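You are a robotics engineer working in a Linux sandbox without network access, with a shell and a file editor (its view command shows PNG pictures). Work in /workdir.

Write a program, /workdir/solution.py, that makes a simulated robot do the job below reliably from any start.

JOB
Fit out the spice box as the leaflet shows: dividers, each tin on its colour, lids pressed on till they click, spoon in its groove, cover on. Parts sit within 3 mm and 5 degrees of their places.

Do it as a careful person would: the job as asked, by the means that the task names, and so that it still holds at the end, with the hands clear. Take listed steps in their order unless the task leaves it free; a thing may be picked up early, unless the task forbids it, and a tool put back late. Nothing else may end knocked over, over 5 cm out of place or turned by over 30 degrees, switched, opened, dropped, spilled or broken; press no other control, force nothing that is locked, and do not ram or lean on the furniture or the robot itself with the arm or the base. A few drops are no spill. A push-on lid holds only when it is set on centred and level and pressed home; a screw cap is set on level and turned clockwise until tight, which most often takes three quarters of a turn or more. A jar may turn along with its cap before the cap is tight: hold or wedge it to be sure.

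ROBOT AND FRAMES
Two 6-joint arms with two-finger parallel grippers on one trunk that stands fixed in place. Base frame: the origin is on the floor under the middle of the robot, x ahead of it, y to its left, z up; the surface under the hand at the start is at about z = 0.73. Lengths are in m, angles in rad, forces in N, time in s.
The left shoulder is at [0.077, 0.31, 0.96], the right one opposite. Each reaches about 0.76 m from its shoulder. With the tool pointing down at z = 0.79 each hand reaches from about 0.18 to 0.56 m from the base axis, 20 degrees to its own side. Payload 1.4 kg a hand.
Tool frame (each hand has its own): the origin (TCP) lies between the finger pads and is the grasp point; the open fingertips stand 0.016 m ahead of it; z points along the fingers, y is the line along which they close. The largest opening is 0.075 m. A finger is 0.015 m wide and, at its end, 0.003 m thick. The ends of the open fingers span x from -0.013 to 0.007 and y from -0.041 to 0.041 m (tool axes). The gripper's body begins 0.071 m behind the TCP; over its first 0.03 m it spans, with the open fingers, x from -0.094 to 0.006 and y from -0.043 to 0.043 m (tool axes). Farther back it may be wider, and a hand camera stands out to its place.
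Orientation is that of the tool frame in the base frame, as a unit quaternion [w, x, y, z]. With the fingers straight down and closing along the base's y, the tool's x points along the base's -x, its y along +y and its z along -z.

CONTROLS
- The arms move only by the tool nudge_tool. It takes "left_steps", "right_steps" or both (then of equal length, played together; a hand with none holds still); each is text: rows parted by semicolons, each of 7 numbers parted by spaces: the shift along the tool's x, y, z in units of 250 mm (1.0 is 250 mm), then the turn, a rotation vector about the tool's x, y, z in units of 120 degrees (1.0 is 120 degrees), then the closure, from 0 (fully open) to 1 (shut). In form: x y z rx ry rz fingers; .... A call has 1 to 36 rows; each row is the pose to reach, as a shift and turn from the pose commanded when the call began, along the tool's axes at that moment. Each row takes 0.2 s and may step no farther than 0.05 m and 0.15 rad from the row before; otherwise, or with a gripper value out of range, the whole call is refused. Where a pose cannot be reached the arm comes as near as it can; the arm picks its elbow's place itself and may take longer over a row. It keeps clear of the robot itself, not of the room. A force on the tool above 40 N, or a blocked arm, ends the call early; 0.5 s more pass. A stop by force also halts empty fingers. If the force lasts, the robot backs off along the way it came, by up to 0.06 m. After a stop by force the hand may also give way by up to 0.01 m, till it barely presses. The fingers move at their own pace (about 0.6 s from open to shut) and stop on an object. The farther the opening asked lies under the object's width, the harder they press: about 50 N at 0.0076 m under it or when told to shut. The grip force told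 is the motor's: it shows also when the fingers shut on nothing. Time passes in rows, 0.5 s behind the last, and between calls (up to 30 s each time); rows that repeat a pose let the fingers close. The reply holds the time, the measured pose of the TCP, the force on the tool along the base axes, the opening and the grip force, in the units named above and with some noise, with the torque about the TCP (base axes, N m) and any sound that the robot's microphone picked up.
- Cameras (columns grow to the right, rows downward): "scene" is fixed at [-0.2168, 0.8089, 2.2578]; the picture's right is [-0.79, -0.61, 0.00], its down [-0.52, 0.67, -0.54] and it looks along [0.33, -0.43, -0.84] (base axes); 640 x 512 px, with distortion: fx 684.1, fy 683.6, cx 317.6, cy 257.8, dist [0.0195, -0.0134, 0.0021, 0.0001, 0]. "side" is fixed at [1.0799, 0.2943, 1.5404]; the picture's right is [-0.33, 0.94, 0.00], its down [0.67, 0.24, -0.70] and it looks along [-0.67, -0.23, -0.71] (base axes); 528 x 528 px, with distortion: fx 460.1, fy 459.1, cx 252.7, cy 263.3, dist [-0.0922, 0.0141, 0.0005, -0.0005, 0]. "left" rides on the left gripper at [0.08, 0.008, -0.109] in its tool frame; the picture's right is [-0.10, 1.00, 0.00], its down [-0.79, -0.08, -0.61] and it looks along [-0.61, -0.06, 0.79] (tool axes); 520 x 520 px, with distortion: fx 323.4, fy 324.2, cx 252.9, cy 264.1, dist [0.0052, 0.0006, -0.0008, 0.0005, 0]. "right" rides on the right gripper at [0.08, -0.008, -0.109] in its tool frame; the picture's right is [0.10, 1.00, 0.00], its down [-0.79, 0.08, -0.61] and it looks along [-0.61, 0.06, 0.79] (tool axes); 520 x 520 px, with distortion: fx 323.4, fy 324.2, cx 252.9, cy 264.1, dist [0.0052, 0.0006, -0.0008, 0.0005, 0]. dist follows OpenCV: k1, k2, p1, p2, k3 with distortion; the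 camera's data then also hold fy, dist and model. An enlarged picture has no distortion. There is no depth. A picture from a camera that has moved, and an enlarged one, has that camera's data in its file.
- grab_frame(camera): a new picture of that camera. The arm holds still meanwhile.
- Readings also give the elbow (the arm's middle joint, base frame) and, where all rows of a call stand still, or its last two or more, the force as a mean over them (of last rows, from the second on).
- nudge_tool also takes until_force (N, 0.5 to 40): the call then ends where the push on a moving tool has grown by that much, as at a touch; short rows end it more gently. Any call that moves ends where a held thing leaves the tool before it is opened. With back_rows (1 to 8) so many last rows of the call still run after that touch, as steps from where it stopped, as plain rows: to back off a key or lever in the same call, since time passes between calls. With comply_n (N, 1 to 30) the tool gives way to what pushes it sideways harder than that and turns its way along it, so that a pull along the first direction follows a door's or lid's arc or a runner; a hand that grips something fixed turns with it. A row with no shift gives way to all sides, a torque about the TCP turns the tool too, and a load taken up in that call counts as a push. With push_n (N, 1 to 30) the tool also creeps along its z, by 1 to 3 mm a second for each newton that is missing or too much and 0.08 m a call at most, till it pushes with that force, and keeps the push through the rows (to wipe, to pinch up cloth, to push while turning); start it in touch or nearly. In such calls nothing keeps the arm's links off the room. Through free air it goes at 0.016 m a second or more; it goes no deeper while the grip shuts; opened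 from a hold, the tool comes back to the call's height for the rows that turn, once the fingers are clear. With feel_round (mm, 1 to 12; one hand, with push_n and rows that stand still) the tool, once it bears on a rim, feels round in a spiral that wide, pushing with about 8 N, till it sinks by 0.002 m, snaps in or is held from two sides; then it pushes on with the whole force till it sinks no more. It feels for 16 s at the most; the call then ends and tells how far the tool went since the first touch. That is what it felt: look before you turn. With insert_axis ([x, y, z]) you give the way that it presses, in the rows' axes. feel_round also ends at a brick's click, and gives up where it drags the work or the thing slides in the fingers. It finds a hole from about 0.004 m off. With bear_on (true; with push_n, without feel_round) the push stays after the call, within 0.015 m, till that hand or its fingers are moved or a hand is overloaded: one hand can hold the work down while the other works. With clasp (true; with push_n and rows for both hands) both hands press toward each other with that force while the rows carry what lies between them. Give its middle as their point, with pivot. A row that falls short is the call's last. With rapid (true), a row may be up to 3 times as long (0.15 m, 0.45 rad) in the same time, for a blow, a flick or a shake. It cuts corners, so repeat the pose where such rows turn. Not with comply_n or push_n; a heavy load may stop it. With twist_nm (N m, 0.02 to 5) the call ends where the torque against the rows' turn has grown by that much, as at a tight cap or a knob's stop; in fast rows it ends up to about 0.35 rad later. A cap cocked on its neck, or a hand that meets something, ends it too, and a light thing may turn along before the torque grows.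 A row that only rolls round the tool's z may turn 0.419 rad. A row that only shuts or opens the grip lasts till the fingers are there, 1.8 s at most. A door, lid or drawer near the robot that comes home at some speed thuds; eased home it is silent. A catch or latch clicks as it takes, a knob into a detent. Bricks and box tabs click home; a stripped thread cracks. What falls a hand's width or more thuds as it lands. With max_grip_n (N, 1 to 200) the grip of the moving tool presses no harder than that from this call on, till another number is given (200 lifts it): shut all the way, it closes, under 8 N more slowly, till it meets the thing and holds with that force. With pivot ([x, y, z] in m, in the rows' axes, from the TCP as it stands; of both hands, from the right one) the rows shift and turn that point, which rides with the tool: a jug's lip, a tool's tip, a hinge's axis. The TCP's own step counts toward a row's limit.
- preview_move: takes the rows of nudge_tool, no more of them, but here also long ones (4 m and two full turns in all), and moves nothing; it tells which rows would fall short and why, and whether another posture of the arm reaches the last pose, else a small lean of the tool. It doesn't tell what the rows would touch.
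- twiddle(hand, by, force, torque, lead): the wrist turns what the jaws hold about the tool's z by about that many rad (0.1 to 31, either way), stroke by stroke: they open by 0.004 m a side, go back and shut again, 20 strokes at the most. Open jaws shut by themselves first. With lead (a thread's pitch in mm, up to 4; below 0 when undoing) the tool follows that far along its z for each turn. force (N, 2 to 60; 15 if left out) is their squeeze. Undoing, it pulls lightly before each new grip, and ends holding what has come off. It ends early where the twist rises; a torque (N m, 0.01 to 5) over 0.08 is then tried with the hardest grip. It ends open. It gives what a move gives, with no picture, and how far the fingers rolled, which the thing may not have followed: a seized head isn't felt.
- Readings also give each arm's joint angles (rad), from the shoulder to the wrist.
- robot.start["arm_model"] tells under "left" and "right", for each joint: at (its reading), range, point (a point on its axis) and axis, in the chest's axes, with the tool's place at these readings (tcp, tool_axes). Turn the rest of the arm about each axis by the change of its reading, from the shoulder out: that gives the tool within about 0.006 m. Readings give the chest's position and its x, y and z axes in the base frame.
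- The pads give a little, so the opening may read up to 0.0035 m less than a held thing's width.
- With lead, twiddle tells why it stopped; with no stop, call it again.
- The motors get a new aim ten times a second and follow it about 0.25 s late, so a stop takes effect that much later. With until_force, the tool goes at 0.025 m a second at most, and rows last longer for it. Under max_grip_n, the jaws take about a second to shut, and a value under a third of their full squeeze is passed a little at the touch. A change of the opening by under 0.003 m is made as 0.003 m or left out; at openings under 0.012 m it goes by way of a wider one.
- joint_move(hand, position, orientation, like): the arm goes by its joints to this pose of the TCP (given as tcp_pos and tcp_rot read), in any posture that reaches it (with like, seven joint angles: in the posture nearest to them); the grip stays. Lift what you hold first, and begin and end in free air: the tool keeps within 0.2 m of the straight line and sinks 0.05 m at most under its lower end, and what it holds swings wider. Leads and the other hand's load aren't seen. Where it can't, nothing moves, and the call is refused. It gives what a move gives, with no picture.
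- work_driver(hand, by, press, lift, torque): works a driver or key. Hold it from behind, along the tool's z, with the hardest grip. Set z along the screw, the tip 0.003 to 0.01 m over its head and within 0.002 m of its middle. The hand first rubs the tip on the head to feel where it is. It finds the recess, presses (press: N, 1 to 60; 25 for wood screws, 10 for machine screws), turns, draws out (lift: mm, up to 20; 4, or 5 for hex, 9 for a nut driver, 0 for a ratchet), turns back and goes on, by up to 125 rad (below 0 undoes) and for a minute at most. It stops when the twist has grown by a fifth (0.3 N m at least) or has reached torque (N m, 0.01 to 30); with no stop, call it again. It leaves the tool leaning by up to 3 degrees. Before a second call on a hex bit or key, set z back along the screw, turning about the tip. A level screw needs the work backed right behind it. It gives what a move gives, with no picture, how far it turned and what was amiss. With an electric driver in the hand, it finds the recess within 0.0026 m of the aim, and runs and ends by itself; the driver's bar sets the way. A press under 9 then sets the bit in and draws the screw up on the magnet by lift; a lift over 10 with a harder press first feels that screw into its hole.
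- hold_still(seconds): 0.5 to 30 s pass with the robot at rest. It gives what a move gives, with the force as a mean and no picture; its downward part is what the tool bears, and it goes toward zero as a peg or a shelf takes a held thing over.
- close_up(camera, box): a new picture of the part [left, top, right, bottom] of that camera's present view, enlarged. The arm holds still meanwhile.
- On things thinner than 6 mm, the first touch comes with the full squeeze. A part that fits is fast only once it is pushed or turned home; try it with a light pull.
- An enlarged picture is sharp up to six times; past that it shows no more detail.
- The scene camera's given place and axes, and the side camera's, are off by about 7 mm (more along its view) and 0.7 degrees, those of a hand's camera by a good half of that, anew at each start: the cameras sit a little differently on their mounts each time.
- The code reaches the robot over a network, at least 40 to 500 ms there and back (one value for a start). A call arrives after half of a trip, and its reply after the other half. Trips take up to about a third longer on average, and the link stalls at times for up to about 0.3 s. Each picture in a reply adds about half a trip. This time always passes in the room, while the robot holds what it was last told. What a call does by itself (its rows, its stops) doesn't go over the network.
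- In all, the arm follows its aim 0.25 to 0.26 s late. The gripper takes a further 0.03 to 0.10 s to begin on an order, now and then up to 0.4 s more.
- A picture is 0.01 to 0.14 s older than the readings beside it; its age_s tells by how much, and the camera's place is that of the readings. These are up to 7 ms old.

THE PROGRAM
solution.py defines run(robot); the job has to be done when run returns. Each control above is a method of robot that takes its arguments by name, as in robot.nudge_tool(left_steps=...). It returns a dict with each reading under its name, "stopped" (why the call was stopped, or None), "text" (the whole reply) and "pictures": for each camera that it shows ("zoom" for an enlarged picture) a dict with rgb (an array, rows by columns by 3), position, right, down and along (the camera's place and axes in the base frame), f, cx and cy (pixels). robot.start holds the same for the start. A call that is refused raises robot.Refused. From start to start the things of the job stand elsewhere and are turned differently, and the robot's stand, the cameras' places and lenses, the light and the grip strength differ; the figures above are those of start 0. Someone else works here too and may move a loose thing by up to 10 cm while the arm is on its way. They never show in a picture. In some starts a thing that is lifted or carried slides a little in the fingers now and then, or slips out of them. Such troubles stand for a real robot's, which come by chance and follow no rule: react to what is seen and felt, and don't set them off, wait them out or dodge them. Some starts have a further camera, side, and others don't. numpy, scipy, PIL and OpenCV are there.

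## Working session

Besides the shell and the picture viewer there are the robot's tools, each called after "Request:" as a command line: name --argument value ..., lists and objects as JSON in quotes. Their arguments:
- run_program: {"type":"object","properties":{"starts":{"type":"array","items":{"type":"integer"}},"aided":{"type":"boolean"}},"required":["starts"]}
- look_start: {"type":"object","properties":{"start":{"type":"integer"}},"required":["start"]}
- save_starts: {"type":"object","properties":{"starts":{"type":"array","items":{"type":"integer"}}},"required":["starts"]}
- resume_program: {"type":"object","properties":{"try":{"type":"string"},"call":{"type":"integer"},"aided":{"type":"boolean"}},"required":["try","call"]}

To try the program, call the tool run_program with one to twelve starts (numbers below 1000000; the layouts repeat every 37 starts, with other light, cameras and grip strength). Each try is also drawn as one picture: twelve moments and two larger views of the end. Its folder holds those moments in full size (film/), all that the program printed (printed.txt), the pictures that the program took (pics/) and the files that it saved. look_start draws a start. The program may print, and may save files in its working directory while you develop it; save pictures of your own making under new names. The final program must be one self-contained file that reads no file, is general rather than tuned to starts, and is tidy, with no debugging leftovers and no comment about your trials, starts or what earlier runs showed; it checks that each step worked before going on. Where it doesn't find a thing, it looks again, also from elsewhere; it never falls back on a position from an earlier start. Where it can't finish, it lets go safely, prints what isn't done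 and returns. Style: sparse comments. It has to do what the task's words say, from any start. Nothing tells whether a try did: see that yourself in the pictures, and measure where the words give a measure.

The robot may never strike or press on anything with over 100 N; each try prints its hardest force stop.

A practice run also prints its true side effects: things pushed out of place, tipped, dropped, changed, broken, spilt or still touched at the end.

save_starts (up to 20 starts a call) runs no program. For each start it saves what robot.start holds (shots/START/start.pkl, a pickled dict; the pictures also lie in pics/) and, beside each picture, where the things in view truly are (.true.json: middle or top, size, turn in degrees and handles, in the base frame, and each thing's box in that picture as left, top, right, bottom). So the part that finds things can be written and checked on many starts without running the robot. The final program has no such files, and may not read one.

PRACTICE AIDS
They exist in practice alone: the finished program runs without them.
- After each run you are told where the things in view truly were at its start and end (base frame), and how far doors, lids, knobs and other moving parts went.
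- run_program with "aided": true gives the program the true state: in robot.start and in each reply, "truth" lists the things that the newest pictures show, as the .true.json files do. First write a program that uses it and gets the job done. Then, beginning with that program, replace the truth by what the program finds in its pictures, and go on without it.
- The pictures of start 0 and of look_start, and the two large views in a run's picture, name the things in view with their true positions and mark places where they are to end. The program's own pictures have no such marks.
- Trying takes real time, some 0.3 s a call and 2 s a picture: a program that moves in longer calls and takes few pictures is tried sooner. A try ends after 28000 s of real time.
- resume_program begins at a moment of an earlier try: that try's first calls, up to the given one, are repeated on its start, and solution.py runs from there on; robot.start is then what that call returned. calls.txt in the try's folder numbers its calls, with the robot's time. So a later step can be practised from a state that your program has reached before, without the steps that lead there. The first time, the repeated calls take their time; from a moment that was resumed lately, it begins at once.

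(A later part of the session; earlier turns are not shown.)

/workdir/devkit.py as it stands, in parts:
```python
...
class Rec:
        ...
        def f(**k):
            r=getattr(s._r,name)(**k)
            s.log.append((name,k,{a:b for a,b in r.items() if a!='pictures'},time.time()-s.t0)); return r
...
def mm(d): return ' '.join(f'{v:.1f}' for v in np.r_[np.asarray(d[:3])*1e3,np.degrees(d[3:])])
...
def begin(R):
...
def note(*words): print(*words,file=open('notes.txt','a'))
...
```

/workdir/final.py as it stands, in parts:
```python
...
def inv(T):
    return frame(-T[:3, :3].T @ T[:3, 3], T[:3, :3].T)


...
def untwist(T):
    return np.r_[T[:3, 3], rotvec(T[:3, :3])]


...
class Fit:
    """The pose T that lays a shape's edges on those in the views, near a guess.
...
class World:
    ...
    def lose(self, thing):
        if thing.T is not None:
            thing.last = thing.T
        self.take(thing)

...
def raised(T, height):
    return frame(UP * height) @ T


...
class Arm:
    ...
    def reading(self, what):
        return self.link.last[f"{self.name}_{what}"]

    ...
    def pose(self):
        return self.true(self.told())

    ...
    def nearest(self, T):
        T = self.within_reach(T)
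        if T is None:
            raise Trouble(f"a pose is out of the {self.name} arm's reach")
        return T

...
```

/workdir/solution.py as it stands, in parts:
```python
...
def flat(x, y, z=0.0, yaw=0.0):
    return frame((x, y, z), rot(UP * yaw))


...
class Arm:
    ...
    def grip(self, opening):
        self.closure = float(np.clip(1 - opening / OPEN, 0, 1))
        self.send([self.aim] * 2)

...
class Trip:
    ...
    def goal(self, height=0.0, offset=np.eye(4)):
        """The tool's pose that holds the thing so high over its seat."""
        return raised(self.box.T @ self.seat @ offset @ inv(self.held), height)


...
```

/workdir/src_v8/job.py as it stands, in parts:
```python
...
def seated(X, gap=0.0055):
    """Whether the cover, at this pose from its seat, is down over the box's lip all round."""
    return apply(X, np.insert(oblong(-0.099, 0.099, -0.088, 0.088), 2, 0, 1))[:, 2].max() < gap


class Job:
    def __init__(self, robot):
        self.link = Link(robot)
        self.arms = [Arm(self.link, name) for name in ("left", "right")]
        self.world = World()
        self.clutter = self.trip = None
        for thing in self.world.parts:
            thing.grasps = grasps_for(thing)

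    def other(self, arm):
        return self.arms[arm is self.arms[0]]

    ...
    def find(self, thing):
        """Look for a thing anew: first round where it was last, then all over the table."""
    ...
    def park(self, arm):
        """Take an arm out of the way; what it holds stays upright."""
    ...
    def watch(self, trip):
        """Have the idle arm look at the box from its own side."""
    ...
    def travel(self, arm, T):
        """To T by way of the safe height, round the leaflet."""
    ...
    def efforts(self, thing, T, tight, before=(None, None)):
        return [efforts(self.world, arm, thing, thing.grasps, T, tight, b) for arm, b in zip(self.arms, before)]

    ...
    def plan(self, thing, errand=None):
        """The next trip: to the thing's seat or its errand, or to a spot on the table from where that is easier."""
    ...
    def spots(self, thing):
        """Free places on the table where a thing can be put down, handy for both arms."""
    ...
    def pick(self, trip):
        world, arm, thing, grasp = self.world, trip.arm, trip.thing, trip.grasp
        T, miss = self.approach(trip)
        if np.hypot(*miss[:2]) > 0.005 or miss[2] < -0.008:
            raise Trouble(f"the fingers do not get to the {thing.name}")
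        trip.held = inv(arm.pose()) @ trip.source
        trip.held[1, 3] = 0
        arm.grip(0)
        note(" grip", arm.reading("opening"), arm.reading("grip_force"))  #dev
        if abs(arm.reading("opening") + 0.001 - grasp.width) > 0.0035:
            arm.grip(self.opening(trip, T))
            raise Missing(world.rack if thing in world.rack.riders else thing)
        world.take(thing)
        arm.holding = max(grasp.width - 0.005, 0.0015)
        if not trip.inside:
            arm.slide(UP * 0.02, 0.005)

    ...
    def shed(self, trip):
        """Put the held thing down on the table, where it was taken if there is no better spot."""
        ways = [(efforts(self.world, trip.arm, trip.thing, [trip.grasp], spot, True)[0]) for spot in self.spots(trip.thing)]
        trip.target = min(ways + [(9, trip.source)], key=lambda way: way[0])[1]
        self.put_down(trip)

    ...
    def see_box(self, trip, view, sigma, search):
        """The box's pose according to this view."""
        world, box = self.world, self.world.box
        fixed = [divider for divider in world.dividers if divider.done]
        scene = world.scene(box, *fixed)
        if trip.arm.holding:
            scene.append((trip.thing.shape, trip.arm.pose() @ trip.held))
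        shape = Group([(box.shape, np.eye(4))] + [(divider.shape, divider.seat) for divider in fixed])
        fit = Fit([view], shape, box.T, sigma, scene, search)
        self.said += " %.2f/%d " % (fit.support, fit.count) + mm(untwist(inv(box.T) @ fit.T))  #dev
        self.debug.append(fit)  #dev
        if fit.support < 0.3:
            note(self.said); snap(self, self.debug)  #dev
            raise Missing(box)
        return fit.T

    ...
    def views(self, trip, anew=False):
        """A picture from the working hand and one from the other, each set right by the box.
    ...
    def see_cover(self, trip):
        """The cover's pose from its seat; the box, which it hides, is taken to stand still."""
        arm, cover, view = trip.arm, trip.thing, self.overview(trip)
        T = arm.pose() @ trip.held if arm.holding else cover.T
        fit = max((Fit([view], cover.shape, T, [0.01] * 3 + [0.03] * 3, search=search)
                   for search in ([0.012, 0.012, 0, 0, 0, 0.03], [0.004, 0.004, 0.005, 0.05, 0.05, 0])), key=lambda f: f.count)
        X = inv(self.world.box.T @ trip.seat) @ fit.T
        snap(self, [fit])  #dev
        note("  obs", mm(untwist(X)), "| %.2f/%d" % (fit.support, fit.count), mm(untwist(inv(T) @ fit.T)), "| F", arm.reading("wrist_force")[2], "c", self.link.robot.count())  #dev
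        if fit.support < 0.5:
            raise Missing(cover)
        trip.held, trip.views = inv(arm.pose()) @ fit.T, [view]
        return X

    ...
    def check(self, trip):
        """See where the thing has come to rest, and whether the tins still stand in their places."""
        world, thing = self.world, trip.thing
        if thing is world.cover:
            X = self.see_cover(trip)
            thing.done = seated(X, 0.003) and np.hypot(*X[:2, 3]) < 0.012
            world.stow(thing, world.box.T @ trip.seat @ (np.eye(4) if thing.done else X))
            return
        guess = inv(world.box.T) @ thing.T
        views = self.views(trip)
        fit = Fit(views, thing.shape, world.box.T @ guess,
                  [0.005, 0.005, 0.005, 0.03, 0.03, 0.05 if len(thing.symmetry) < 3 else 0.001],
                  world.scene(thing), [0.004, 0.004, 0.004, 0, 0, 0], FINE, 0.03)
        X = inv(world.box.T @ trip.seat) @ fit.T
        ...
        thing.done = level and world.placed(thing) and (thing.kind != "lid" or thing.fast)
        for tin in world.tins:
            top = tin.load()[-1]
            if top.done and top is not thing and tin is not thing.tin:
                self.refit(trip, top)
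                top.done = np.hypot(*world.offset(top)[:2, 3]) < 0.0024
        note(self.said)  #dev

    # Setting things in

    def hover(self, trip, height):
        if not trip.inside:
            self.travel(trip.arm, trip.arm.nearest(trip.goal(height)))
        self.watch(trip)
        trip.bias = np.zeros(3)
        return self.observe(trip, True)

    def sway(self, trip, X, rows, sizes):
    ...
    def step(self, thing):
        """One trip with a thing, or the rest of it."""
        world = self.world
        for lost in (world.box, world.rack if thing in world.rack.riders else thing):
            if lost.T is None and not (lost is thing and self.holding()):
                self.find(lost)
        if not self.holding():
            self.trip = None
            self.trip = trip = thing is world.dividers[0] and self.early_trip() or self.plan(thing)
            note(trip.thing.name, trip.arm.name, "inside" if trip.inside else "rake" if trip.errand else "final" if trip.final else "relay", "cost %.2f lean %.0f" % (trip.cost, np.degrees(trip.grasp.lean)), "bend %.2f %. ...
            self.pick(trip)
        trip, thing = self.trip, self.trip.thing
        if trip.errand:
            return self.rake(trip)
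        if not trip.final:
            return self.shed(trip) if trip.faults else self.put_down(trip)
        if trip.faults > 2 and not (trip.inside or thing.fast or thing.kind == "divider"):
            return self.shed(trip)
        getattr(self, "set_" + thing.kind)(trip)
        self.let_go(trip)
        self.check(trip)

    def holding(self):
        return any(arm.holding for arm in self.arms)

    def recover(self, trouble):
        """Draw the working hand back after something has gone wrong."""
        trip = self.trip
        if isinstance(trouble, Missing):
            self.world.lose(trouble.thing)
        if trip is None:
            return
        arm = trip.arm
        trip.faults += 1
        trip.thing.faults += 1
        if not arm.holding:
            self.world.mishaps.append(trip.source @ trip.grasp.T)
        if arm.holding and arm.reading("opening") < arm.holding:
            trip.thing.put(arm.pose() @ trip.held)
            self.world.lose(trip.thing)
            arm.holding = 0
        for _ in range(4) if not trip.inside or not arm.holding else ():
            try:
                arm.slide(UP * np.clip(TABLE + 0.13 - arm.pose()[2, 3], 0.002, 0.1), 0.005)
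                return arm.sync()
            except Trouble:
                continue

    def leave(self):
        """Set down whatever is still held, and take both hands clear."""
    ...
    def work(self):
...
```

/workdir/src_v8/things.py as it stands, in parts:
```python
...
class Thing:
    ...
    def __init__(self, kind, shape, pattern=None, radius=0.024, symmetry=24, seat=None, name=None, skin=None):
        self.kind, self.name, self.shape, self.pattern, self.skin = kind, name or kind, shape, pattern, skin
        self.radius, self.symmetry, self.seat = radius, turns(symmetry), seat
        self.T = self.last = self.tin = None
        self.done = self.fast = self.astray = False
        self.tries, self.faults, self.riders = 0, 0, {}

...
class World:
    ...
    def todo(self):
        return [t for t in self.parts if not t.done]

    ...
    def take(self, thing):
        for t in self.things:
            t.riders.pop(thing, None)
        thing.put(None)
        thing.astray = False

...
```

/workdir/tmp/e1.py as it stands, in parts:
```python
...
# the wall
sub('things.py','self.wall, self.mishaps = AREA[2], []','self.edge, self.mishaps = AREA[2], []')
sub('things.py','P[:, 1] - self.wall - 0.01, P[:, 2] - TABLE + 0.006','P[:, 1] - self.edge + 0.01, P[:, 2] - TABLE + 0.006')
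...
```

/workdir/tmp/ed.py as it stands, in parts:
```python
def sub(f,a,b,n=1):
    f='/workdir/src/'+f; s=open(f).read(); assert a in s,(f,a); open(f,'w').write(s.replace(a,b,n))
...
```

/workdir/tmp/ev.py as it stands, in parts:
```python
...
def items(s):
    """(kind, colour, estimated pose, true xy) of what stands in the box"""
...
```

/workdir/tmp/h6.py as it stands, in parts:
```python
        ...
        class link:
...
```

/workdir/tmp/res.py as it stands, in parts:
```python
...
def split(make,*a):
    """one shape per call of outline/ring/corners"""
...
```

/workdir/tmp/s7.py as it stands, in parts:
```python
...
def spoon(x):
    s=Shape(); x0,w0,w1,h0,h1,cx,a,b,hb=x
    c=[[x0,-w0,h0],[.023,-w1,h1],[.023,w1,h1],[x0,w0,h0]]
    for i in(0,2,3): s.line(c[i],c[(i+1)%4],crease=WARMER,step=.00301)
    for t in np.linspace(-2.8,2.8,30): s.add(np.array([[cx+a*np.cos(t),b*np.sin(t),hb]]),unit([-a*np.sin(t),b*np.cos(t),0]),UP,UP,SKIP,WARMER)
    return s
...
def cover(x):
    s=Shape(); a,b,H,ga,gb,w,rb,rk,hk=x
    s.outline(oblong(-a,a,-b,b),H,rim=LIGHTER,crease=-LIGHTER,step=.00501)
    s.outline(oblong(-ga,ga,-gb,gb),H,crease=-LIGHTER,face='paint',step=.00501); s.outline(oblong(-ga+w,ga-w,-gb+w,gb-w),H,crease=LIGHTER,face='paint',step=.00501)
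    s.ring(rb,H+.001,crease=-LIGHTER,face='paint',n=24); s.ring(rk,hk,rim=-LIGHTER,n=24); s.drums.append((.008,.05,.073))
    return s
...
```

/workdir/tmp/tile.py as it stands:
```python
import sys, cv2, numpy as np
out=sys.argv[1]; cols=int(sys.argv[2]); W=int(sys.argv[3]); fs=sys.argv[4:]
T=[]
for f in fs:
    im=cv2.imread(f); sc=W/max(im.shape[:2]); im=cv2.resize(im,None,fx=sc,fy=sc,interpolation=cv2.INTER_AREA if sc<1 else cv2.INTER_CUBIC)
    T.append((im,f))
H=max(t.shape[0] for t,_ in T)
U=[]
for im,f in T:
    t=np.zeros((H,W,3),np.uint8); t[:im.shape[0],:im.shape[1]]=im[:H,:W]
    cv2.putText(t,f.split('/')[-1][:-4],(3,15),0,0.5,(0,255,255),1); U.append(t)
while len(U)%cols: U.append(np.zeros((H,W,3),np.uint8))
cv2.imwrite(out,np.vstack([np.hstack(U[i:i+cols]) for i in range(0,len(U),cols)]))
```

```bash
cd /workdir && cat > tmp/near.py <<'E'
"""pictures of a final run round a call: near.py RUNDIR call before after"""
import sys,os,glob,subprocess
run,call,a,b=sys.argv[1],*map(int,sys.argv[2:5]); run=glob.glob(f'runs/{run}')[0]
calls=[l.split() for l in open(run+'/calls.txt')]
pics=sorted(glob.glob(run+'/pics/*.png'),key=lambda p:int(os.path.basename(p).split('_')[0]))
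looks=[int(c[0]) for c in calls if c[3] in('grab_frame','close_up')]
pics=pics[len(pics)-len(looks):]
k=sum(n<call for n in looks); sel=list(zip(looks,pics))[max(k-a,0):k+b]
print([(n,os.path.basename(p)) for n,p in sel]); print(' '.join(f'{c[0]}:{c[1]}:{c[3][:5]}' for c in calls[sel[0][0]-1:sel[-1][0]]))
subprocess.run(['./py','tmp/tile.py',sys.argv[5] if len(sys.argv)>5 else 'tmp/a.png','4','400',*[p for n,p in sel]])
E
./py tmp/near.py 055_start131 799 6 6 tmp/a.png; ./py tmp/near.py 055_start134 690 6 2 tmp/b.png;  ./py tmp/near.py 055_start134 60 6 6 tmp/c.png
```

```text
[(785, '843_left.png'), (786, '844_zoom.png'), (788, '846_left.png'), (790, '848_left.png'), (792, '851_left.png'), (794, '853_left.png'), (801, '860_left.png'), (803, '862_left.png'), (805, '864_left.png'), (810, '869_left.png'), (812, '871_left.png'), (814, '873_left.png')]
785:1478.7:grab_ 786:1479.2:close 787:1486.9:nudge 788:1487.2:grab_ 789:1490.0:nudge 790:1490.3:grab_ 791:1492.5:nudge 792:1492.9:grab_ 793:1498.3:nudge 794:1498.6:grab_ 795:1499.8:nudge 796:1500.9:nudge 797:1502.1:nudge 798:1507.2:nudge 799:1508.2:joint 800:1513.9:nudge 801:1514.2:grab_ 802:1517.1:nudge 803:1517.3:grab_ 804:1519.5:nudge 805:1519.8:grab_ 806:1523.3:nudge 807:1527.6:nudge 808:1528.6:joint 809:1533.0:nudge 810:1533.4:grab_ 811:1538.3:nudge 812:1538.6:grab_ 813:1548.8:nudge 814:1549.1:grab_
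[(669, '727_left.png'), (670, '728_zoom.png'), (672, '730_left.png'), (673, '731_zoom.png'), (686, '744_left.png'), (687, '745_zoom.png'), (691, '749_left.png'), (692, '750_zoom.png')]
669:1508.7:grab_ 670:1509.3:close 671:1513.5:nudge 672:1514.0:grab_ 673:1514.5:close 674:1516.2:nudge 675:1517.5:nudge 676:1519.0:nudge 677:1520.4:nudge 678:1521.7:nudge 679:1523.1:nudge 680:1524.4:nudge 681:1525.9:nudge 682:1527.3:nudge 683:1528.6:nudge 684:1529.9:nudge 685:1531.2:nudge 686:1531.6:grab_ 687:1532.2:close 688:1534.1:nudge 689:1536.2:nudge 690:1537.4:joint 691:1537.8:grab_ 692:1538.5:close
[(36, '045_right.png'), (38, '048_right.png'), (40, '050_right.png'), (43, '055_left.png'), (45, '057_left.png'), (59, '077_left.png'), (61, '079_left.png'), (67, '087_left.png'), (68, '088_zoom.png'), (70, '090_left.png'), (71, '091_zoom.png'), (73, '094_left.png')]
36:68.1:grab_ 37:73.8:nudge 38:74.2:grab_ 39:78.2:nudge 40:78.6:grab_ 41:83.2:nudge 42:106.3:nudge 43:106.6:grab_ 44:111.6:nudge 45:112.0:grab_ 46:113.5:nudge 47:114.8:nudge 48:116.4:nudge 49:118.3:nudge 50:122.8:nudge 51:127.6:nudge 52:132.8:nudge 53:133.9:joint 54:140.6:nudge 55:145.1:nudge 56:146.7:nudge 57:150.1:nudge 58:160.1:nudge 59:160.5:grab_ 60:165.6:nudge 61:166.1:grab_ 62:167.8:nudge 63:169.7:nudge 64:177.8:nudge 65:182.2:nudge 66:183.3:joint 67:183.7:grab_ 68:184.3:close 69:188.2:nudge 70:188.6:grab_ 71:189.2:close 72:196.5:nudge 73:196.9:grab_
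```

View /workdir/tmp/a.png

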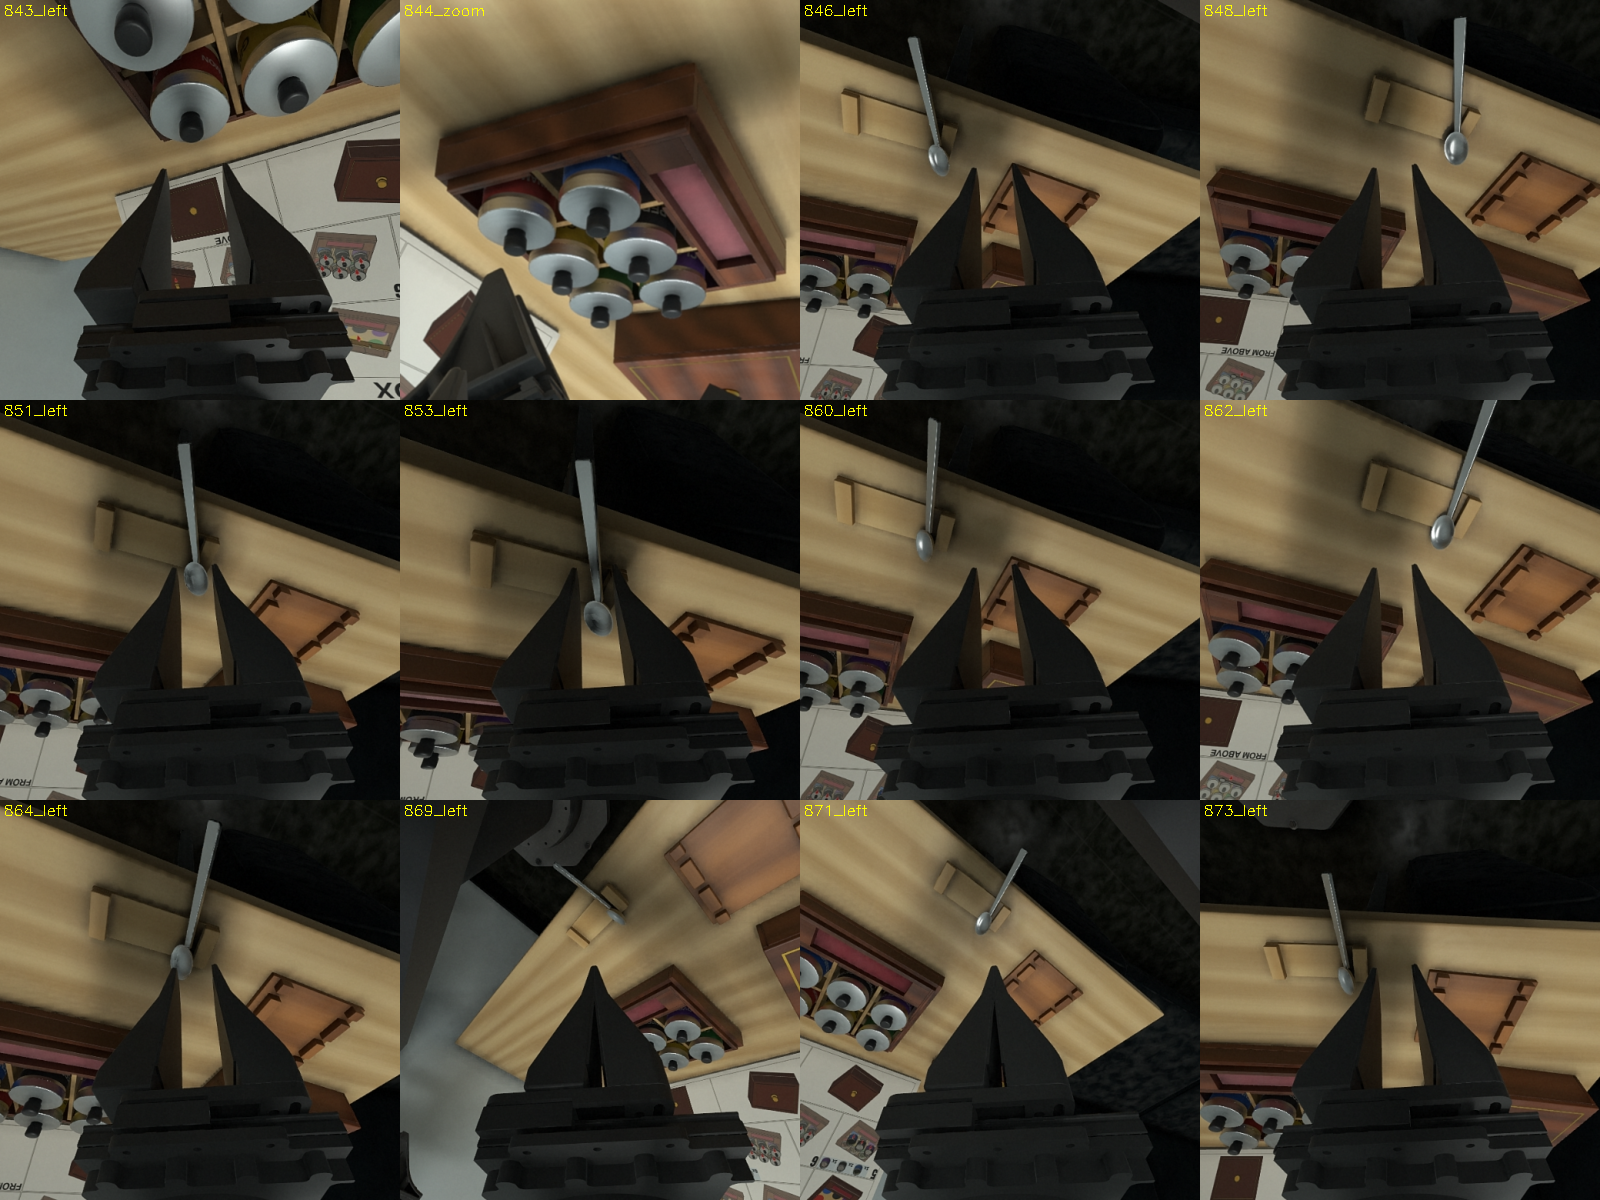

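View /workdir/tmp/b.png

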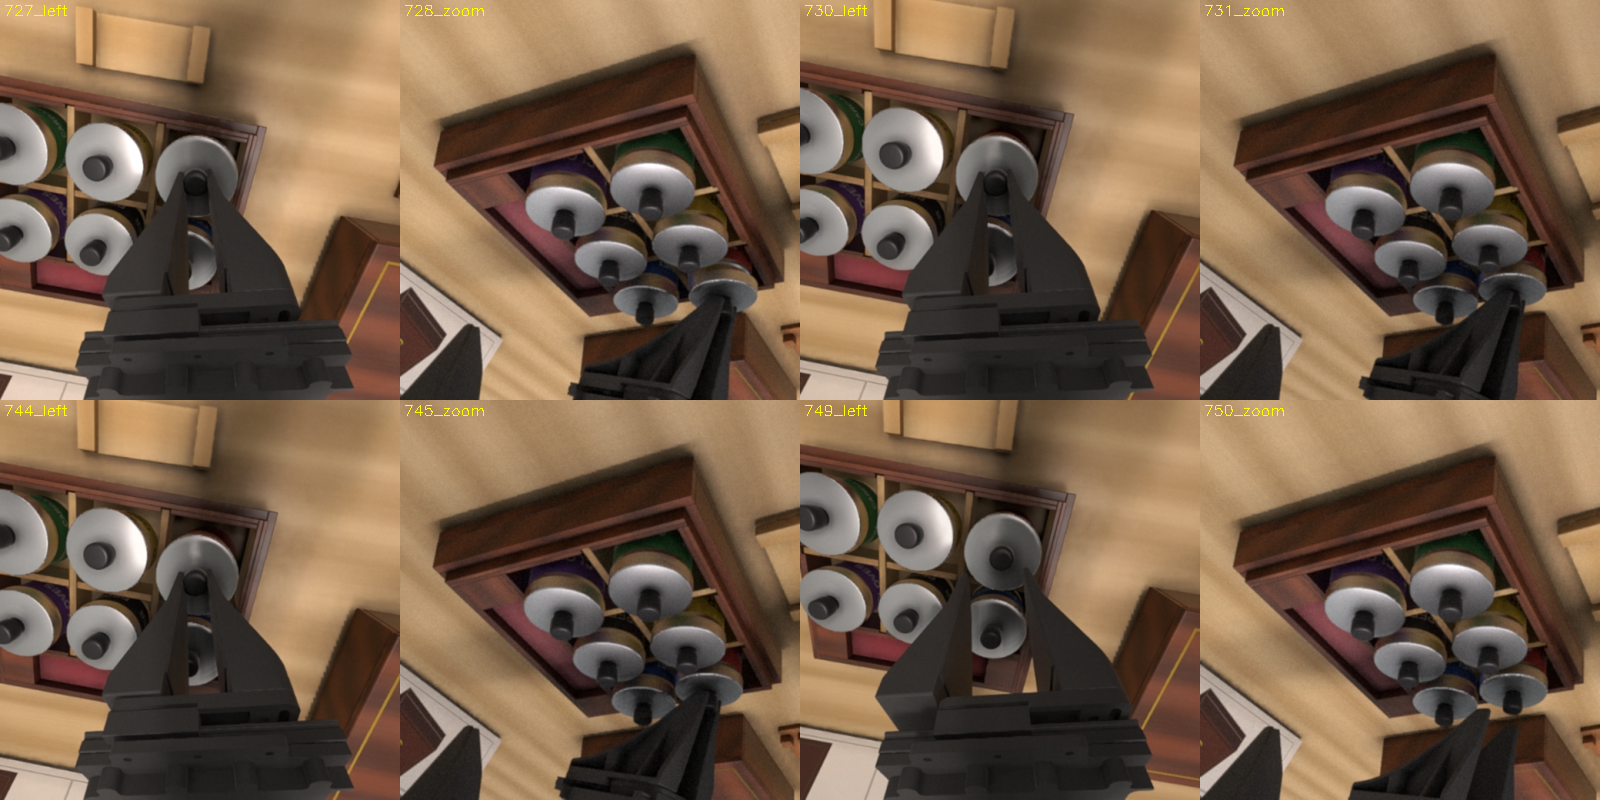

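```bash
cd /workdir && cat > tmp/e60.py <<'E'
import sys; sys.path.insert(0,'/workdir/tmp')
from ed import *
sub('job.py','''        fixed = [divider for divider in world.dividers if divider.done]
        scene = world.scene(box, *fixed)
''','''        fixed = {divider: divider.seat for divider in world.dividers if divider.done}
        if trip.thing is world.cover:
            fixed.update({t: inv(box.T) @ t.T for t in world.tins + world.lids})
        scene = world.scene(box, *fixed)
''')
sub('job.py','''[(divider.shape, divider.seat) for divider in fixed])''','''[(thing.shape, T) for thing, T in fixed.items()])''')
sub('job.py','''        T = arm.pose() @ trip.held if arm.holding else cover.T
        fit = max((Fit([view], cover.shape, T, [0.01] * 3 + [0.03] * 3, search=search)
                   for search in ([0.012, 0.012, 0, 0, 0, 0.03], [0.004, 0.004, 0.005, 0.05, 0.05, 0])), key=lambda f: f.count)
''','''        guesses = [arm.pose() @ trip.held] if arm.holding else [cover.T, self.world.box.T @ trip.seat]
        searches = [0.012, 0.012, 0, 0, 0, 0.03], [0.004, 0.004, 0.005, 0.05, 0.05, 0]
        fit = max((Fit([view], cover.shape, T, [0.01] * 3 + [0.03] * 3, search=search)
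                   for T in guesses for search in searches), key=lambda f: f.count)
''')
sub('job.py','''mm(untwist(inv(T) @ fit.T)), "| F", arm.reading("wrist_force")[2]''','''mm(untwist(inv(guesses[0]) @ fit.T)), "| F", arm.reading("wrist_force")[2]''')
sub('job.py','seated(X, 0.003) and','seated(X, 0.004) and')
sub('job.py','''        self.clutter = self.trip = None
''','''        self.clutter = self.trip = None
        self.stirred = False
''')
sub('job.py','''    # Setting things in
''','''    def inspect(self):
        """See whether the tins and the spoon still lie in their places, after the cover has fallen near them."""
        self.stirred = False
        self.trip = trip = self.plan(self.world.spoon)
        self.park(self.other(trip.arm))
        self.travel(trip.arm, trip.arm.nearest(raised(trip.source @ trip.grasp.T, 0.05)))
        self.watch(trip)
        self.views(trip, True)
        self.check(trip)

    # Setting things in
''')
sub('job.py','''                self.find(lost)
        if not self.holding():
            self.trip = None
''','''                self.find(lost)
        if self.stirred and not self.holding():
            if world.cover.T is None:
                self.find(world.cover)
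            if np.linalg.norm((world.cover.T - world.box.T @ world.cover.seat)[:2, 3]) > 0.19:
                return self.inspect()
            thing = world.cover
        if not self.holding():
            self.trip = None
''')
sub('job.py','''        if trip.faults > 2 and not (trip.inside or thing.fast or thing.kind == "divider"):
''','''        if self.stirred or trip.faults > 2 and not (trip.inside or thing.fast or thing.kind == "divider"):
''')
sub('job.py','''            self.world.lose(trip.thing)
            arm.holding = 0
''','''            self.world.lose(trip.thing)
            arm.holding = 0
            if trip.thing is self.world.cover and np.linalg.norm((arm.pose() - trip.target)[:2, 3]) < 0.22:
                self.stirred, self.world.spoon.done = True, False
''')
E
./py tmp/e60.py && cat drops.py && sed -n 1,188p src/grasps.py | sed -n 95,188p
```

```text
import sys; sys.path.insert(0,'/workdir')
from devkit import *
from job import *
class Seq:
    def __init__(s,v): s.v=list(v)
    def __format__(s,f): return format(s.v.pop(0),f)
def inject(J,p,seed):
    rng=np.random.default_rng(seed); plain=Job.travel; had=set()
    def travel(self,arm,T):
        trip=self.trip
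        if not(arm.holding and trip.thing.kind!='divider' and id(trip.thing) not in had and rng.random()<p[trip.thing.kind]): return plain(self,arm,T)
        def follow(path):
            del arm.follow
            if not 6<len(path)<34: return arm.follow(path)
            had.add(id(trip.thing)); ks=np.arange(3,len(path)-3)
            P=np.array([apply(path[k+1]@trip.held,[0,0,0]) for k in ks]); P[:,2]=TABLE+.004
            gap=self.world.distance(P,self.world.others()); w=np.where(gap<.015,3.,1.); k=rng.choice(ks,p=w/w.sum())
            rows=[arm.order(X) for X in path[:k+2]]; rows+=[rows[-1]]*4
            op=1-(trip.grasp.width+.008)/OPEN
            text='; '.join(' '.join(f'{v:.5f}' for v in [*untwist(inv(arm.aim)@X)/ROW,op if k<=i<k+3 else 1]) for i,X in enumerate(rows[:36]))
            try: self.link.call('nudge_tool',**{arm.name+'_steps':text})
            except Trouble: return arm.follow(path)
            arm.aim=rows[:36][-1]; note('DROP',trip.thing.name,'c',self.link.robot.count()); arm.grip(0)
        arm.follow=follow
        return plain(self,arm,T)
    Job.travel=travel
@harness
def run(R):
    J=begin(R); which(R) in(11,13,23) or inject(J,dict(tin=.3,lid=.45,spoon=.9,cover=.9),int(R.start["left_tcp_pos"][0]*1e4)+1)
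    while J.world.todo():
        try: J.work()
        except Trouble as t:
            print('STOPPED',t); note('STOPPED',t)
            if J.holding():
                with contextlib.suppress(Trouble): J.shed(J.trip)
            t=J.world.todo()[0]; t.done=True
            if t.kind=='tin': J.world.box.carry(t,J.world.box.T@t.seat); break
    J.leave()
    print('left:',[t.name for t in J.world.todo()])


def best_stroke(world, arm, thing, hold):
    """The cost, the tool's first pose and the shifts of the best stroke; hold is the tool's pose in what draws."""
    best = np.inf, None, None
    for S, legs, cost in sorted(strokes(arm, thing), key=lambda stroke: stroke[2]):
        if cost < best[0]:
            best = min(best, (cost + stroke_effort(world, arm, thing, S @ hold, legs), S @ hold, legs), key=lambda b: b[0])
    return best


def lookouts(world, arm, point):
    """Two poses from which an arm sees this point of the table from different sides."""
    bearing, found = np.arctan2(*(point[:2] - arm.chain.base)[::-1]), []
    for yaw, lean, roll in itertools.product((0, 0.5, -0.5, 1, -1), np.arange(-0.45, 0.8, 0.15), (0, 0.3, -0.3)):
        T = gazing(arm, point, pointing(bearing + yaw, lean) @ rot([roll, 0, 0]), 0.32)
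        eye = apply(T, arm.mount[:3, 3])
        if T[2, 3] > TABLE + 0.14 and min(T[0, 3], eye[0]) > 0.21 and world.headroom(T) > 0.03:
            found.append((strain(arm, T, 0) + 10 * np.sum((eye - point)[:2] ** 2) + 0.1 * yaw ** 2, eye, T))
    pairs = list(itertools.combinations([f for f in found if f[0] < 1.5], 2))
    pair = min(pairs, key=lambda p: p[0][0] + p[1][0] + 8 * max(0.2 - np.linalg.norm(p[0][1] - p[1][1]), 0), default=())
    return [T for _, _, T in pair]


def blindness(world, arm, trip, eye):
    """What speaks against watching a divider from this eye: one should see its side, past the hand that holds it."""
    T, seat = watch_pose(arm, eye, trip.box.T[:3, 3]), raised(trip.box.T @ trip.seat, 0.02)
    tool, half = seat @ trip.grasp.T, trip.thing.radius
    apart = hand_shape().distance(apply(inv(tool) @ T, hand_points(OPEN)[0])).min()
    if apart < 0.075 or world.headroom(T) < 0.03 or not arm.reaches(T, 0.05):
        return np.inf
    top = apply(inv(trip.grasp.T), np.linspace([-half, 0, 0.026], [half, 0, 0.026], 25))
    hidden = hand_shape().hides(apply(inv(tool), eye), top, 0.005).mean()
    side = abs(unit(eye[:2] - seat[:2, 3]) @ seat[:2, 1])
    trip.why = getattr(trip, "why", "") + " %.0f/%.1f" % (25 * (1 - hidden), side)  #dev
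    return 2 * max(hidden - 0.65, 0) + 0.5 * max(0.4 - side, 0)


def strain(arm, T, care):
    """What speaks against the posture that holds the tool at T; infinite where it is out of reach."""
    idle = PARK["right" if arm.name == "left" else "left"]
    if np.linalg.norm(apply(T, [[0, 0, 0], [0.08, 0, -0.11], [0, 0, -0.2]])[:, :2] - idle[:2], axis=1).min() < 0.2:
        return np.inf
    slack = arm.slack(T)
    if slack > 0.05:
        slack = min(slack, arm.slack(raised(T, 0.03)) + 0.02)
    if slack < 0.05:
        return np.inf
    q = arm.posture(T)
    bend = 2 * np.arccos(min(np.cos(arm.chain.bend(q) / 2) + 0.012, 0.997))
    return 30 * max(0.2 - slack, 0) ** 2 + 0.05 * q[5] ** 2 + care * (1 / np.sin(min(bend, np.pi / 2)) - 1) ** 2


def efforts(world, arm, thing, grasps, T, placing, before=None):
    """For each grasp of a thing at T: the least cost, and the pose in which the hand then has the thing.

    Grasps that failed `before` are passed over. Near the robot, a flat thing may be rolled a little in taking it.
    """
    rolls = (0, -0.08, 0.08, -0.16, 0.16) if thing.kind in ("divider", "spoon") and T[0, 3] < 0.3 and not placing else (0,)
    stances = [thing.stand(T) @ frame(R=rot(UP * yaw) @ rot([roll, 0, 0])) for yaw in thing.symmetry for roll in rolls]
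    found = [(np.inf, None)] * len(grasps)
    for k, grasp in enumerate(grasps):
        if before and before[k][1] is None:
            continue
        P, room = hand_points(grasp.loose if placing else grasp.wide)
        best = found[k]
        poses = [S @ grasp.slant if placing else S for S in stances]
        askew = [0, 20, 0] if placing or not thing.astray else [1.5, 20, 0]
        costs = [askew @ (S @ grasp.T)[2, :3] ** 2 + strain(arm, S @ grasp.T, 2.0 if placing else 0.4) for S in poses]
        for cost, S in sorted(zip(costs, poses), key=lambda s: s[0]):
            if cost >= best[0]:
                break
            gap, berth = world.clearance(apply(S @ grasp.T, P), room, thing), arm.berth(S @ grasp.T, P)
            if gap > 0.001 and berth > (0.006 if placing else -0.005):
                cost += 150 * max(0.005 - gap, 0) + 120 * max(0.018 - berth, 0) + world.misgiving(S @ grasp.T)
                cost += 30 * arm.blinded(S @ grasp.T)
                best = min(best, (cost, S), key=lambda b: b[0])
        found[k] = best
    return found


class Trip:
    """The cheapest way for one arm to bring a thing from one pose to another, given the efforts at both."""

    def __init__(self, arm, thing, grasps, picks, places, care=1.0):
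        costs = [care * g.cost + a[0] + b[0] for g, a, b in zip(grasps, picks, places)]
        k = int(np.argmin(costs))
        self.arm, self.thing, self.cost, self.grasp = arm, thing, costs[k], grasps[k]
        self.source, self.target = picks[k][1], places[k][1]
        self.final, self.inside, self.errand, self.faults = False, False, None, 0

    def goal(self, height=0.0, offset=np.eye(4)):
        """The tool's pose that holds the thing so high over its seat."""
        return raised(self.box.T @ self.seat @ offset @ inv(self.held), height)
```

```bash
cd /workdir && cat > tmp/e61.py <<'E'
import sys; sys.path.insert(0,'/workdir/tmp')
from ed import *
sub('job.py','''            if np.linalg.norm((world.cover.T - world.box.T @ world.cover.seat)[:2, 3]) > 0.19:
''','''            if not world.cover.astray:
''')
sub('job.py',''' and np.linalg.norm((arm.pose() - trip.target)[:2, 3]) < 0.22:''',''':''')
sub('job.py','after the cover has fallen near them.','after the cover has fallen.')
sub('job.py','''        ways = [(efforts(self.world, trip.arm, trip.thing, [trip.grasp], spot, True)[0]) for spot in self.spots(trip.thing)]
''','''        spots = self.spots(trip.thing) + [trip.thing.home] * (trip.thing is self.world.cover)
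        ways = [efforts(self.world, trip.arm, trip.thing, [trip.grasp], spot, True)[0] for spot in spots]
''')
sub('job.py','''        world.take(thing)
        arm.holding = max''','''        thing.home = trip.source if thing.home is None else thing.home
        world.take(thing)
        arm.holding = max''')
sub('things.py','self.T = self.last = self.tin = None','self.T = self.last = self.home = self.tin = None')
E
./py tmp/e61.py; grep -o "s15@[0-9]*" runs/04[78]*/printed.txt runs/051*/printed.txt
cat > tmp/x_cov.py <<'E'
import sys; sys.path.insert(0,'/workdir')
from devkit import *
from job import *
def inject(J):
    plain=Job.hover; had=[]
    def hover(self,trip,height):
        if trip.thing is not self.world.cover or had: return plain(self,trip,height)
        had.append(1); arm=trip.arm
        rng=np.random.default_rng(int(self.link.last['t']*10))
        a=rng.uniform(0,6.28); r=rng.uniform(.02,.06)
        self.travel(arm,arm.nearest(flat(r*np.cos(a),r*np.sin(a))@trip.goal(.06)))
        note('DROP',r,a); h=arm.holding; arm.holding=0; arm.grip(.04); arm.holding=h; arm.grip(0)
        return plain(self,trip,height)
    Job.hover=hover
@harness
def run(R):
    J=begin(R); inject(J)
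    try: J.work()
    except Trouble as t: print('STOPPED',t)
    J.leave()
    print('left:',[t.name for t in J.world.todo()])
E
cp tmp/x_cov.py solution.py
```

```text
runs/047_start42/printed.txt:s15@778
runs/047_start44/printed.txt:s15@716
runs/047_start46/printed.txt:s15@705
runs/047_start47/printed.txt:s15@659
runs/047_start50/printed.txt:s15@987
runs/047_start52/printed.txt:s15@792
runs/047_start54/printed.txt:s15@746
runs/047_start60/printed.txt:s15@954
runs/047_start76/printed.txt:s15@750
runs/048_start59/printed.txt:s15@647
runs/048_start61/printed.txt:s15@615
runs/048_start63/printed.txt:s15@680
runs/048_start66/printed.txt:s15@800
runs/048_start67/printed.txt:s15@724
runs/048_start68/printed.txt:s15@638
runs/048_start70/printed.txt:s15@627
runs/048_start72/printed.txt:s15@607
runs/048_start73/printed.txt:s15@730
runs/051_start112/printed.txt:s15@607
runs/051_start113/printed.txt:s15@671
runs/051_start117/printed.txt:s15@746
runs/051_start125/printed.txt:s15@709
```

Request:
resume_program --try "051_start112" --call 607 --aided true

```text
start 112: the program ran to its end; ended at 1708 s after 172 calls; force stops 0; side effects: none; picture: runs/056_start112/film.png
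truly, at the start (base frame, m): spice box middle [0.448, 0.074, 0.749], turned -177.0 degrees; long divider middle [0.336, 0.344, 0.749], turned -87.0 degrees; short divider middle [0.302, 0.342, 0.749], turned -87.0 degrees; short divider middle [0.268, 0.34, 0.749], turned -87.0 degrees; cardamom tin middle [0.376, -0.207, 0.751], turned -11.0 degrees; ginger tin middle [0.472, -0.19, 0.751], turned 28.0 degrees; cinnamon tin middle [0.281, -0.232, 0.751], turned -40.0 degrees; cloves tin middle [0.364, -0.342, 0.751], turned -94.0 degrees; pepper tin middle [0.29, -0.15, 0.751], turned -70.0 degrees; fennel tin middle [0.368, -0.069, 0.751], turned -44.0 degrees; steel spice spoon middle [0.293, 0.036, 0.744], turned -90.0 degrees; spice box cover middle [0.465, 0.409, 0.768], turned -92.0 degrees; tin lid middle [0.462, -0.07, 0.742], turned -87.0 degrees; tin lid middle [0.266, -0.371, 0.742], turned -5.0 degrees; tin lid middle [0.457, -0.362, 0.742], turned -34.0 degrees; tin lid middle [0.534, -0.099, 0.742], turned -85.0 degrees
truly, at the end (base frame, m): spice box middle [0.448, 0.074, 0.749], turned -177.0 degrees; long divider middle [0.449, 0.056, 0.753], turned -177.0 degrees; short divider middle [0.419, 0.054, 0.753], turned 93.0 degrees; short divider middle [0.479, 0.058, 0.753], turned 93.0 degrees; cardamom tin middle [0.51, 0.029, 0.761], turned 21.0 degrees; ginger tin middle [0.45, 0.028, 0.761], turned 3.0 degrees; cinnamon tin middle [0.39, 0.024, 0.761], turned -53.0 degrees; cloves tin middle [0.508, 0.089, 0.761], turned -33.0 degrees; pepper tin middle [0.448, 0.085, 0.761], turned -84.0 degrees; fennel tin middle [0.387, 0.084, 0.761], turned -20.0 degrees; steel spice spoon middle [0.445, 0.135, 0.763], turned -177.0 degrees; spice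 box cover middle [0.449, 0.075, 0.798], turned -177.0 degrees; tin lid middle [0.508, 0.089, 0.787], turned -68.0 degrees; tin lid middle [0.387, 0.084, 0.787], turned 178.0 degrees; tin lid middle [0.51, 0.029, 0.787], turned -82.0 degrees; tin lid middle [0.448, 0.085, 0.787], turned -39.0 degrees
restored, off by 0.0002
s15@672 l10@702 l12@728 l14@750 c16@777 left: []
```

Request:
resume_program --try "048_start72" --call 607 --aided true

```text
start 72: the program ran to its end; ended at 1603 s after 203 calls; force stops 0; side effects: none; picture: runs/057_start72/film.png
truly, at the start (base frame, m): spice box middle [0.468, 0.082, 0.749], turned -80.0 degrees; long divider middle [0.34, 0.372, 0.749], turned -83.0 degrees; short divider middle [0.306, 0.368, 0.749], turned -83.0 degrees; short divider middle [0.272, 0.364, 0.749], turned -83.0 degrees; cardamom tin middle [0.449, -0.169, 0.751], turned 148.0 degrees; ginger tin middle [0.312, 0.225, 0.751], turned -116.0 degrees; cinnamon tin middle [0.292, -0.036, 0.751], turned -111.0 degrees; cloves tin middle [0.35, -0.295, 0.751], turned 107.0 degrees; pepper tin middle [0.358, -0.167, 0.751], turned 17.0 degrees; fennel tin middle [0.369, -0.075, 0.751], turned -82.0 degrees; steel spice spoon middle [0.266, 0.088, 0.738], turned -151.0 degrees; spice box cover middle [0.477, 0.383, 0.768], turned -90.0 degrees; tin lid middle [0.447, -0.083, 0.742], turned 96.0 degrees; tin lid middle [0.469, -0.251, 0.742], turned -169.0 degrees; tin lid middle [0.227, -0.346, 0.742], turned 53.0 degrees; tin lid middle [0.657, -0.235, 0.742], turned 121.0 degrees
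truly, at the end (base frame, m): spice box middle [0.467, 0.082, 0.749], turned -80.0 degrees; long divider middle [0.485, 0.085, 0.753], turned 100.0 degrees; short divider middle [0.49, 0.056, 0.753], turned -170.0 degrees; short divider middle [0.48, 0.115, 0.753], turned -170.0 degrees; cardamom tin middle [0.504, 0.149, 0.761], turned -89.0 degrees; ginger tin middle [0.514, 0.091, 0.761], turned -121.0 degrees; cinnamon tin middle [0.525, 0.032, 0.761], turned -135.0 degrees; cloves tin middle [0.445, 0.141, 0.761], turned 162.0 degrees; pepper tin middle [0.457, 0.079, 0.761], turned 30.0 degrees; fennel tin middle [0.465, 0.022, 0.761], turned -69.0 degrees; steel spice spoon middle [0.408, 0.072, 0.763], turned -80.0 degrees; spice box cover middle [0.467, 0.081, 0.798], turned -80.0 degrees; tin lid middle [0.504, 0.149, 0.787], turned 114.0 degrees; tin lid middle [0.457, 0.079, 0.787], turned -144.0 degrees; tin lid middle [0.465, 0.022, 0.787], turned -95.0 degrees; tin lid middle [0.514, 0.091, 0.787], turned 72.0 degrees
restored, off by 0.0003
s15@704 l9@727 l10@751 l13@770 c16@808 left: []
```

Request:
resume_program --try "048_start61" --call 615 --aided true

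```text
start 61: the program ran to its end; ended at 1833 s after 251 calls; force stops 0; side effects: none; picture: runs/058_start61/film.png
truly, at the start (base frame, m): spice box middle [0.46, 0.073, 0.749], turned -84.0 degrees; long divider middle [0.31, 0.327, 0.749], turned -88.0 degrees; short divider middle [0.276, 0.326, 0.749], turned -88.0 degrees; short divider middle [0.242, 0.325, 0.749], turned -88.0 degrees; cardamom tin middle [0.307, -0.057, 0.751], turned 89.0 degrees; ginger tin middle [0.229, -0.006, 0.751], turned 126.0 degrees; cinnamon tin middle [0.29, -0.332, 0.751], turned 70.0 degrees; cloves tin middle [0.659, -0.15, 0.751], turned 30.0 degrees; pepper tin middle [0.266, -0.204, 0.751], turned -47.0 degrees; fennel tin middle [0.409, -0.385, 0.751], turned -170.0 degrees; steel spice spoon middle [0.271, 0.18, 0.733], turned -141.0 degrees; spice box cover middle [0.477, 0.315, 0.768], turned 98.0 degrees; tin lid middle [0.434, -0.182, 0.742], turned 163.0 degrees; tin lid middle [0.378, -0.095, 0.742], turned 154.0 degrees; tin lid middle [0.351, -0.255, 0.742], turned 13.0 degrees; tin lid middle [0.49, -0.092, 0.742], turned 129.0 degrees
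truly, at the end (base frame, m): spice box middle [0.46, 0.073, 0.749], turned -84.0 degrees; long divider middle [0.478, 0.075, 0.753], turned 96.0 degrees; short divider middle [0.481, 0.045, 0.753], turned -174.0 degrees; short divider middle [0.475, 0.105, 0.753], turned -174.0 degrees; cardamom tin middle [0.502, 0.137, 0.761], turned 110.0 degrees; ginger tin middle [0.509, 0.078, 0.761], turned 176.0 degrees; cinnamon tin middle [0.515, 0.016, 0.761], turned -172.0 degrees; cloves tin middle [0.444, 0.133, 0.761], turned 63.0 degrees; pepper tin middle [0.448, 0.072, 0.761], turned -72.0 degrees; fennel tin middle [0.459, 0.015, 0.771], turned -97.0 degrees; steel spice spoon middle [0.4, 0.067, 0.763], turned -84.0 degrees; spice box cover middle [0.459, 0.074, 0.798], turned -84.0 degrees; tin lid middle [0.515, 0.016, 0.787], turned -175.0 degrees; tin lid middle [0.502, 0.137, 0.787], turned 174.0 degrees; tin lid middle [0.457, 0.031, 0.791], turned 168.0 degrees; tin lid middle [0.509, 0.078, 0.787], turned 150.0 degrees
restored, off by 0.0003
s15@787 l11@812 l13@839 c16@864 left: []
```

Request:
resume_program --try "048_start70" --call 627 --aided true

```text
start 70: the program ran to its end; ended at 1453 s after 145 calls; force stops 0; side effects: none; picture: runs/059_start70/film.png
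truly, at the start (base frame, m): spice box middle [0.409, 0.168, 0.749], turned 89.0 degrees; long divider middle [0.326, 0.378, 0.749], turned -91.0 degrees; short divider middle [0.292, 0.379, 0.749], turned -91.0 degrees; short divider middle [0.258, 0.379, 0.749], turned -91.0 degrees; cardamom tin middle [0.36, -0.098, 0.751], turned -146.0 degrees; ginger tin middle [0.317, -0.011, 0.751], turned 0.0 degrees; cinnamon tin middle [0.29, -0.212, 0.751], turned -168.0 degrees; cloves tin middle [0.254, -0.1, 0.751], turned 131.0 degrees; pepper tin middle [0.301, -0.31, 0.751], turned -100.0 degrees; fennel tin middle [0.422, -0.013, 0.751], turned 180.0 degrees; steel spice spoon middle [0.242, 0.203, 0.733], turned -76.0 degrees; spice box cover middle [0.481, 0.416, 0.768], turned 88.0 degrees; tin lid middle [0.378, -0.252, 0.742], turned 105.0 degrees; tin lid middle [0.514, -0.123, 0.742], turned -31.0 degrees; tin lid middle [0.483, -0.327, 0.742], turned -8.0 degrees; tin lid middle [0.502, 0.017, 0.742], turned -102.0 degrees
truly, at the end (base frame, m): spice box middle [0.409, 0.168, 0.749], turned 89.0 degrees; long divider middle [0.391, 0.168, 0.753], turned 89.0 degrees; short divider middle [0.392, 0.198, 0.753], turned 179.0 degrees; short divider middle [0.39, 0.138, 0.753], turned 179.0 degrees; ginger tin middle [0.361, 0.17, 0.761], turned 25.0 degrees; cinnamon tin middle [0.363, 0.229, 0.761], turned -138.0 degrees; cloves tin middle [0.42, 0.107, 0.761], turned 162.0 degrees; pepper tin middle [0.421, 0.169, 0.761], turned -170.0 degrees; fennel tin middle [0.423, 0.228, 0.761], turned -92.0 degrees; steel spice spoon middle [0.47, 0.167, 0.763], turned 89.0 degrees; spice box cover middle [0.41, 0.167, 0.798], turned 89.0 degrees; tin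 lid middle [0.36, 0.108, 0.787], turned 30.0 degrees; tin lid middle [0.423, 0.228, 0.787], turned 26.0 degrees; tin lid middle [0.42, 0.107, 0.787], turned 36.0 degrees; tin lid middle [0.363, 0.229, 0.787], turned 31.0 degrees; tin lid middle [0.421, 0.169, 0.787], turned 168.0 degrees
restored, off by 0.0003
s15@678 l9@709 l11@726 l14@746 c16@770 left: []
```

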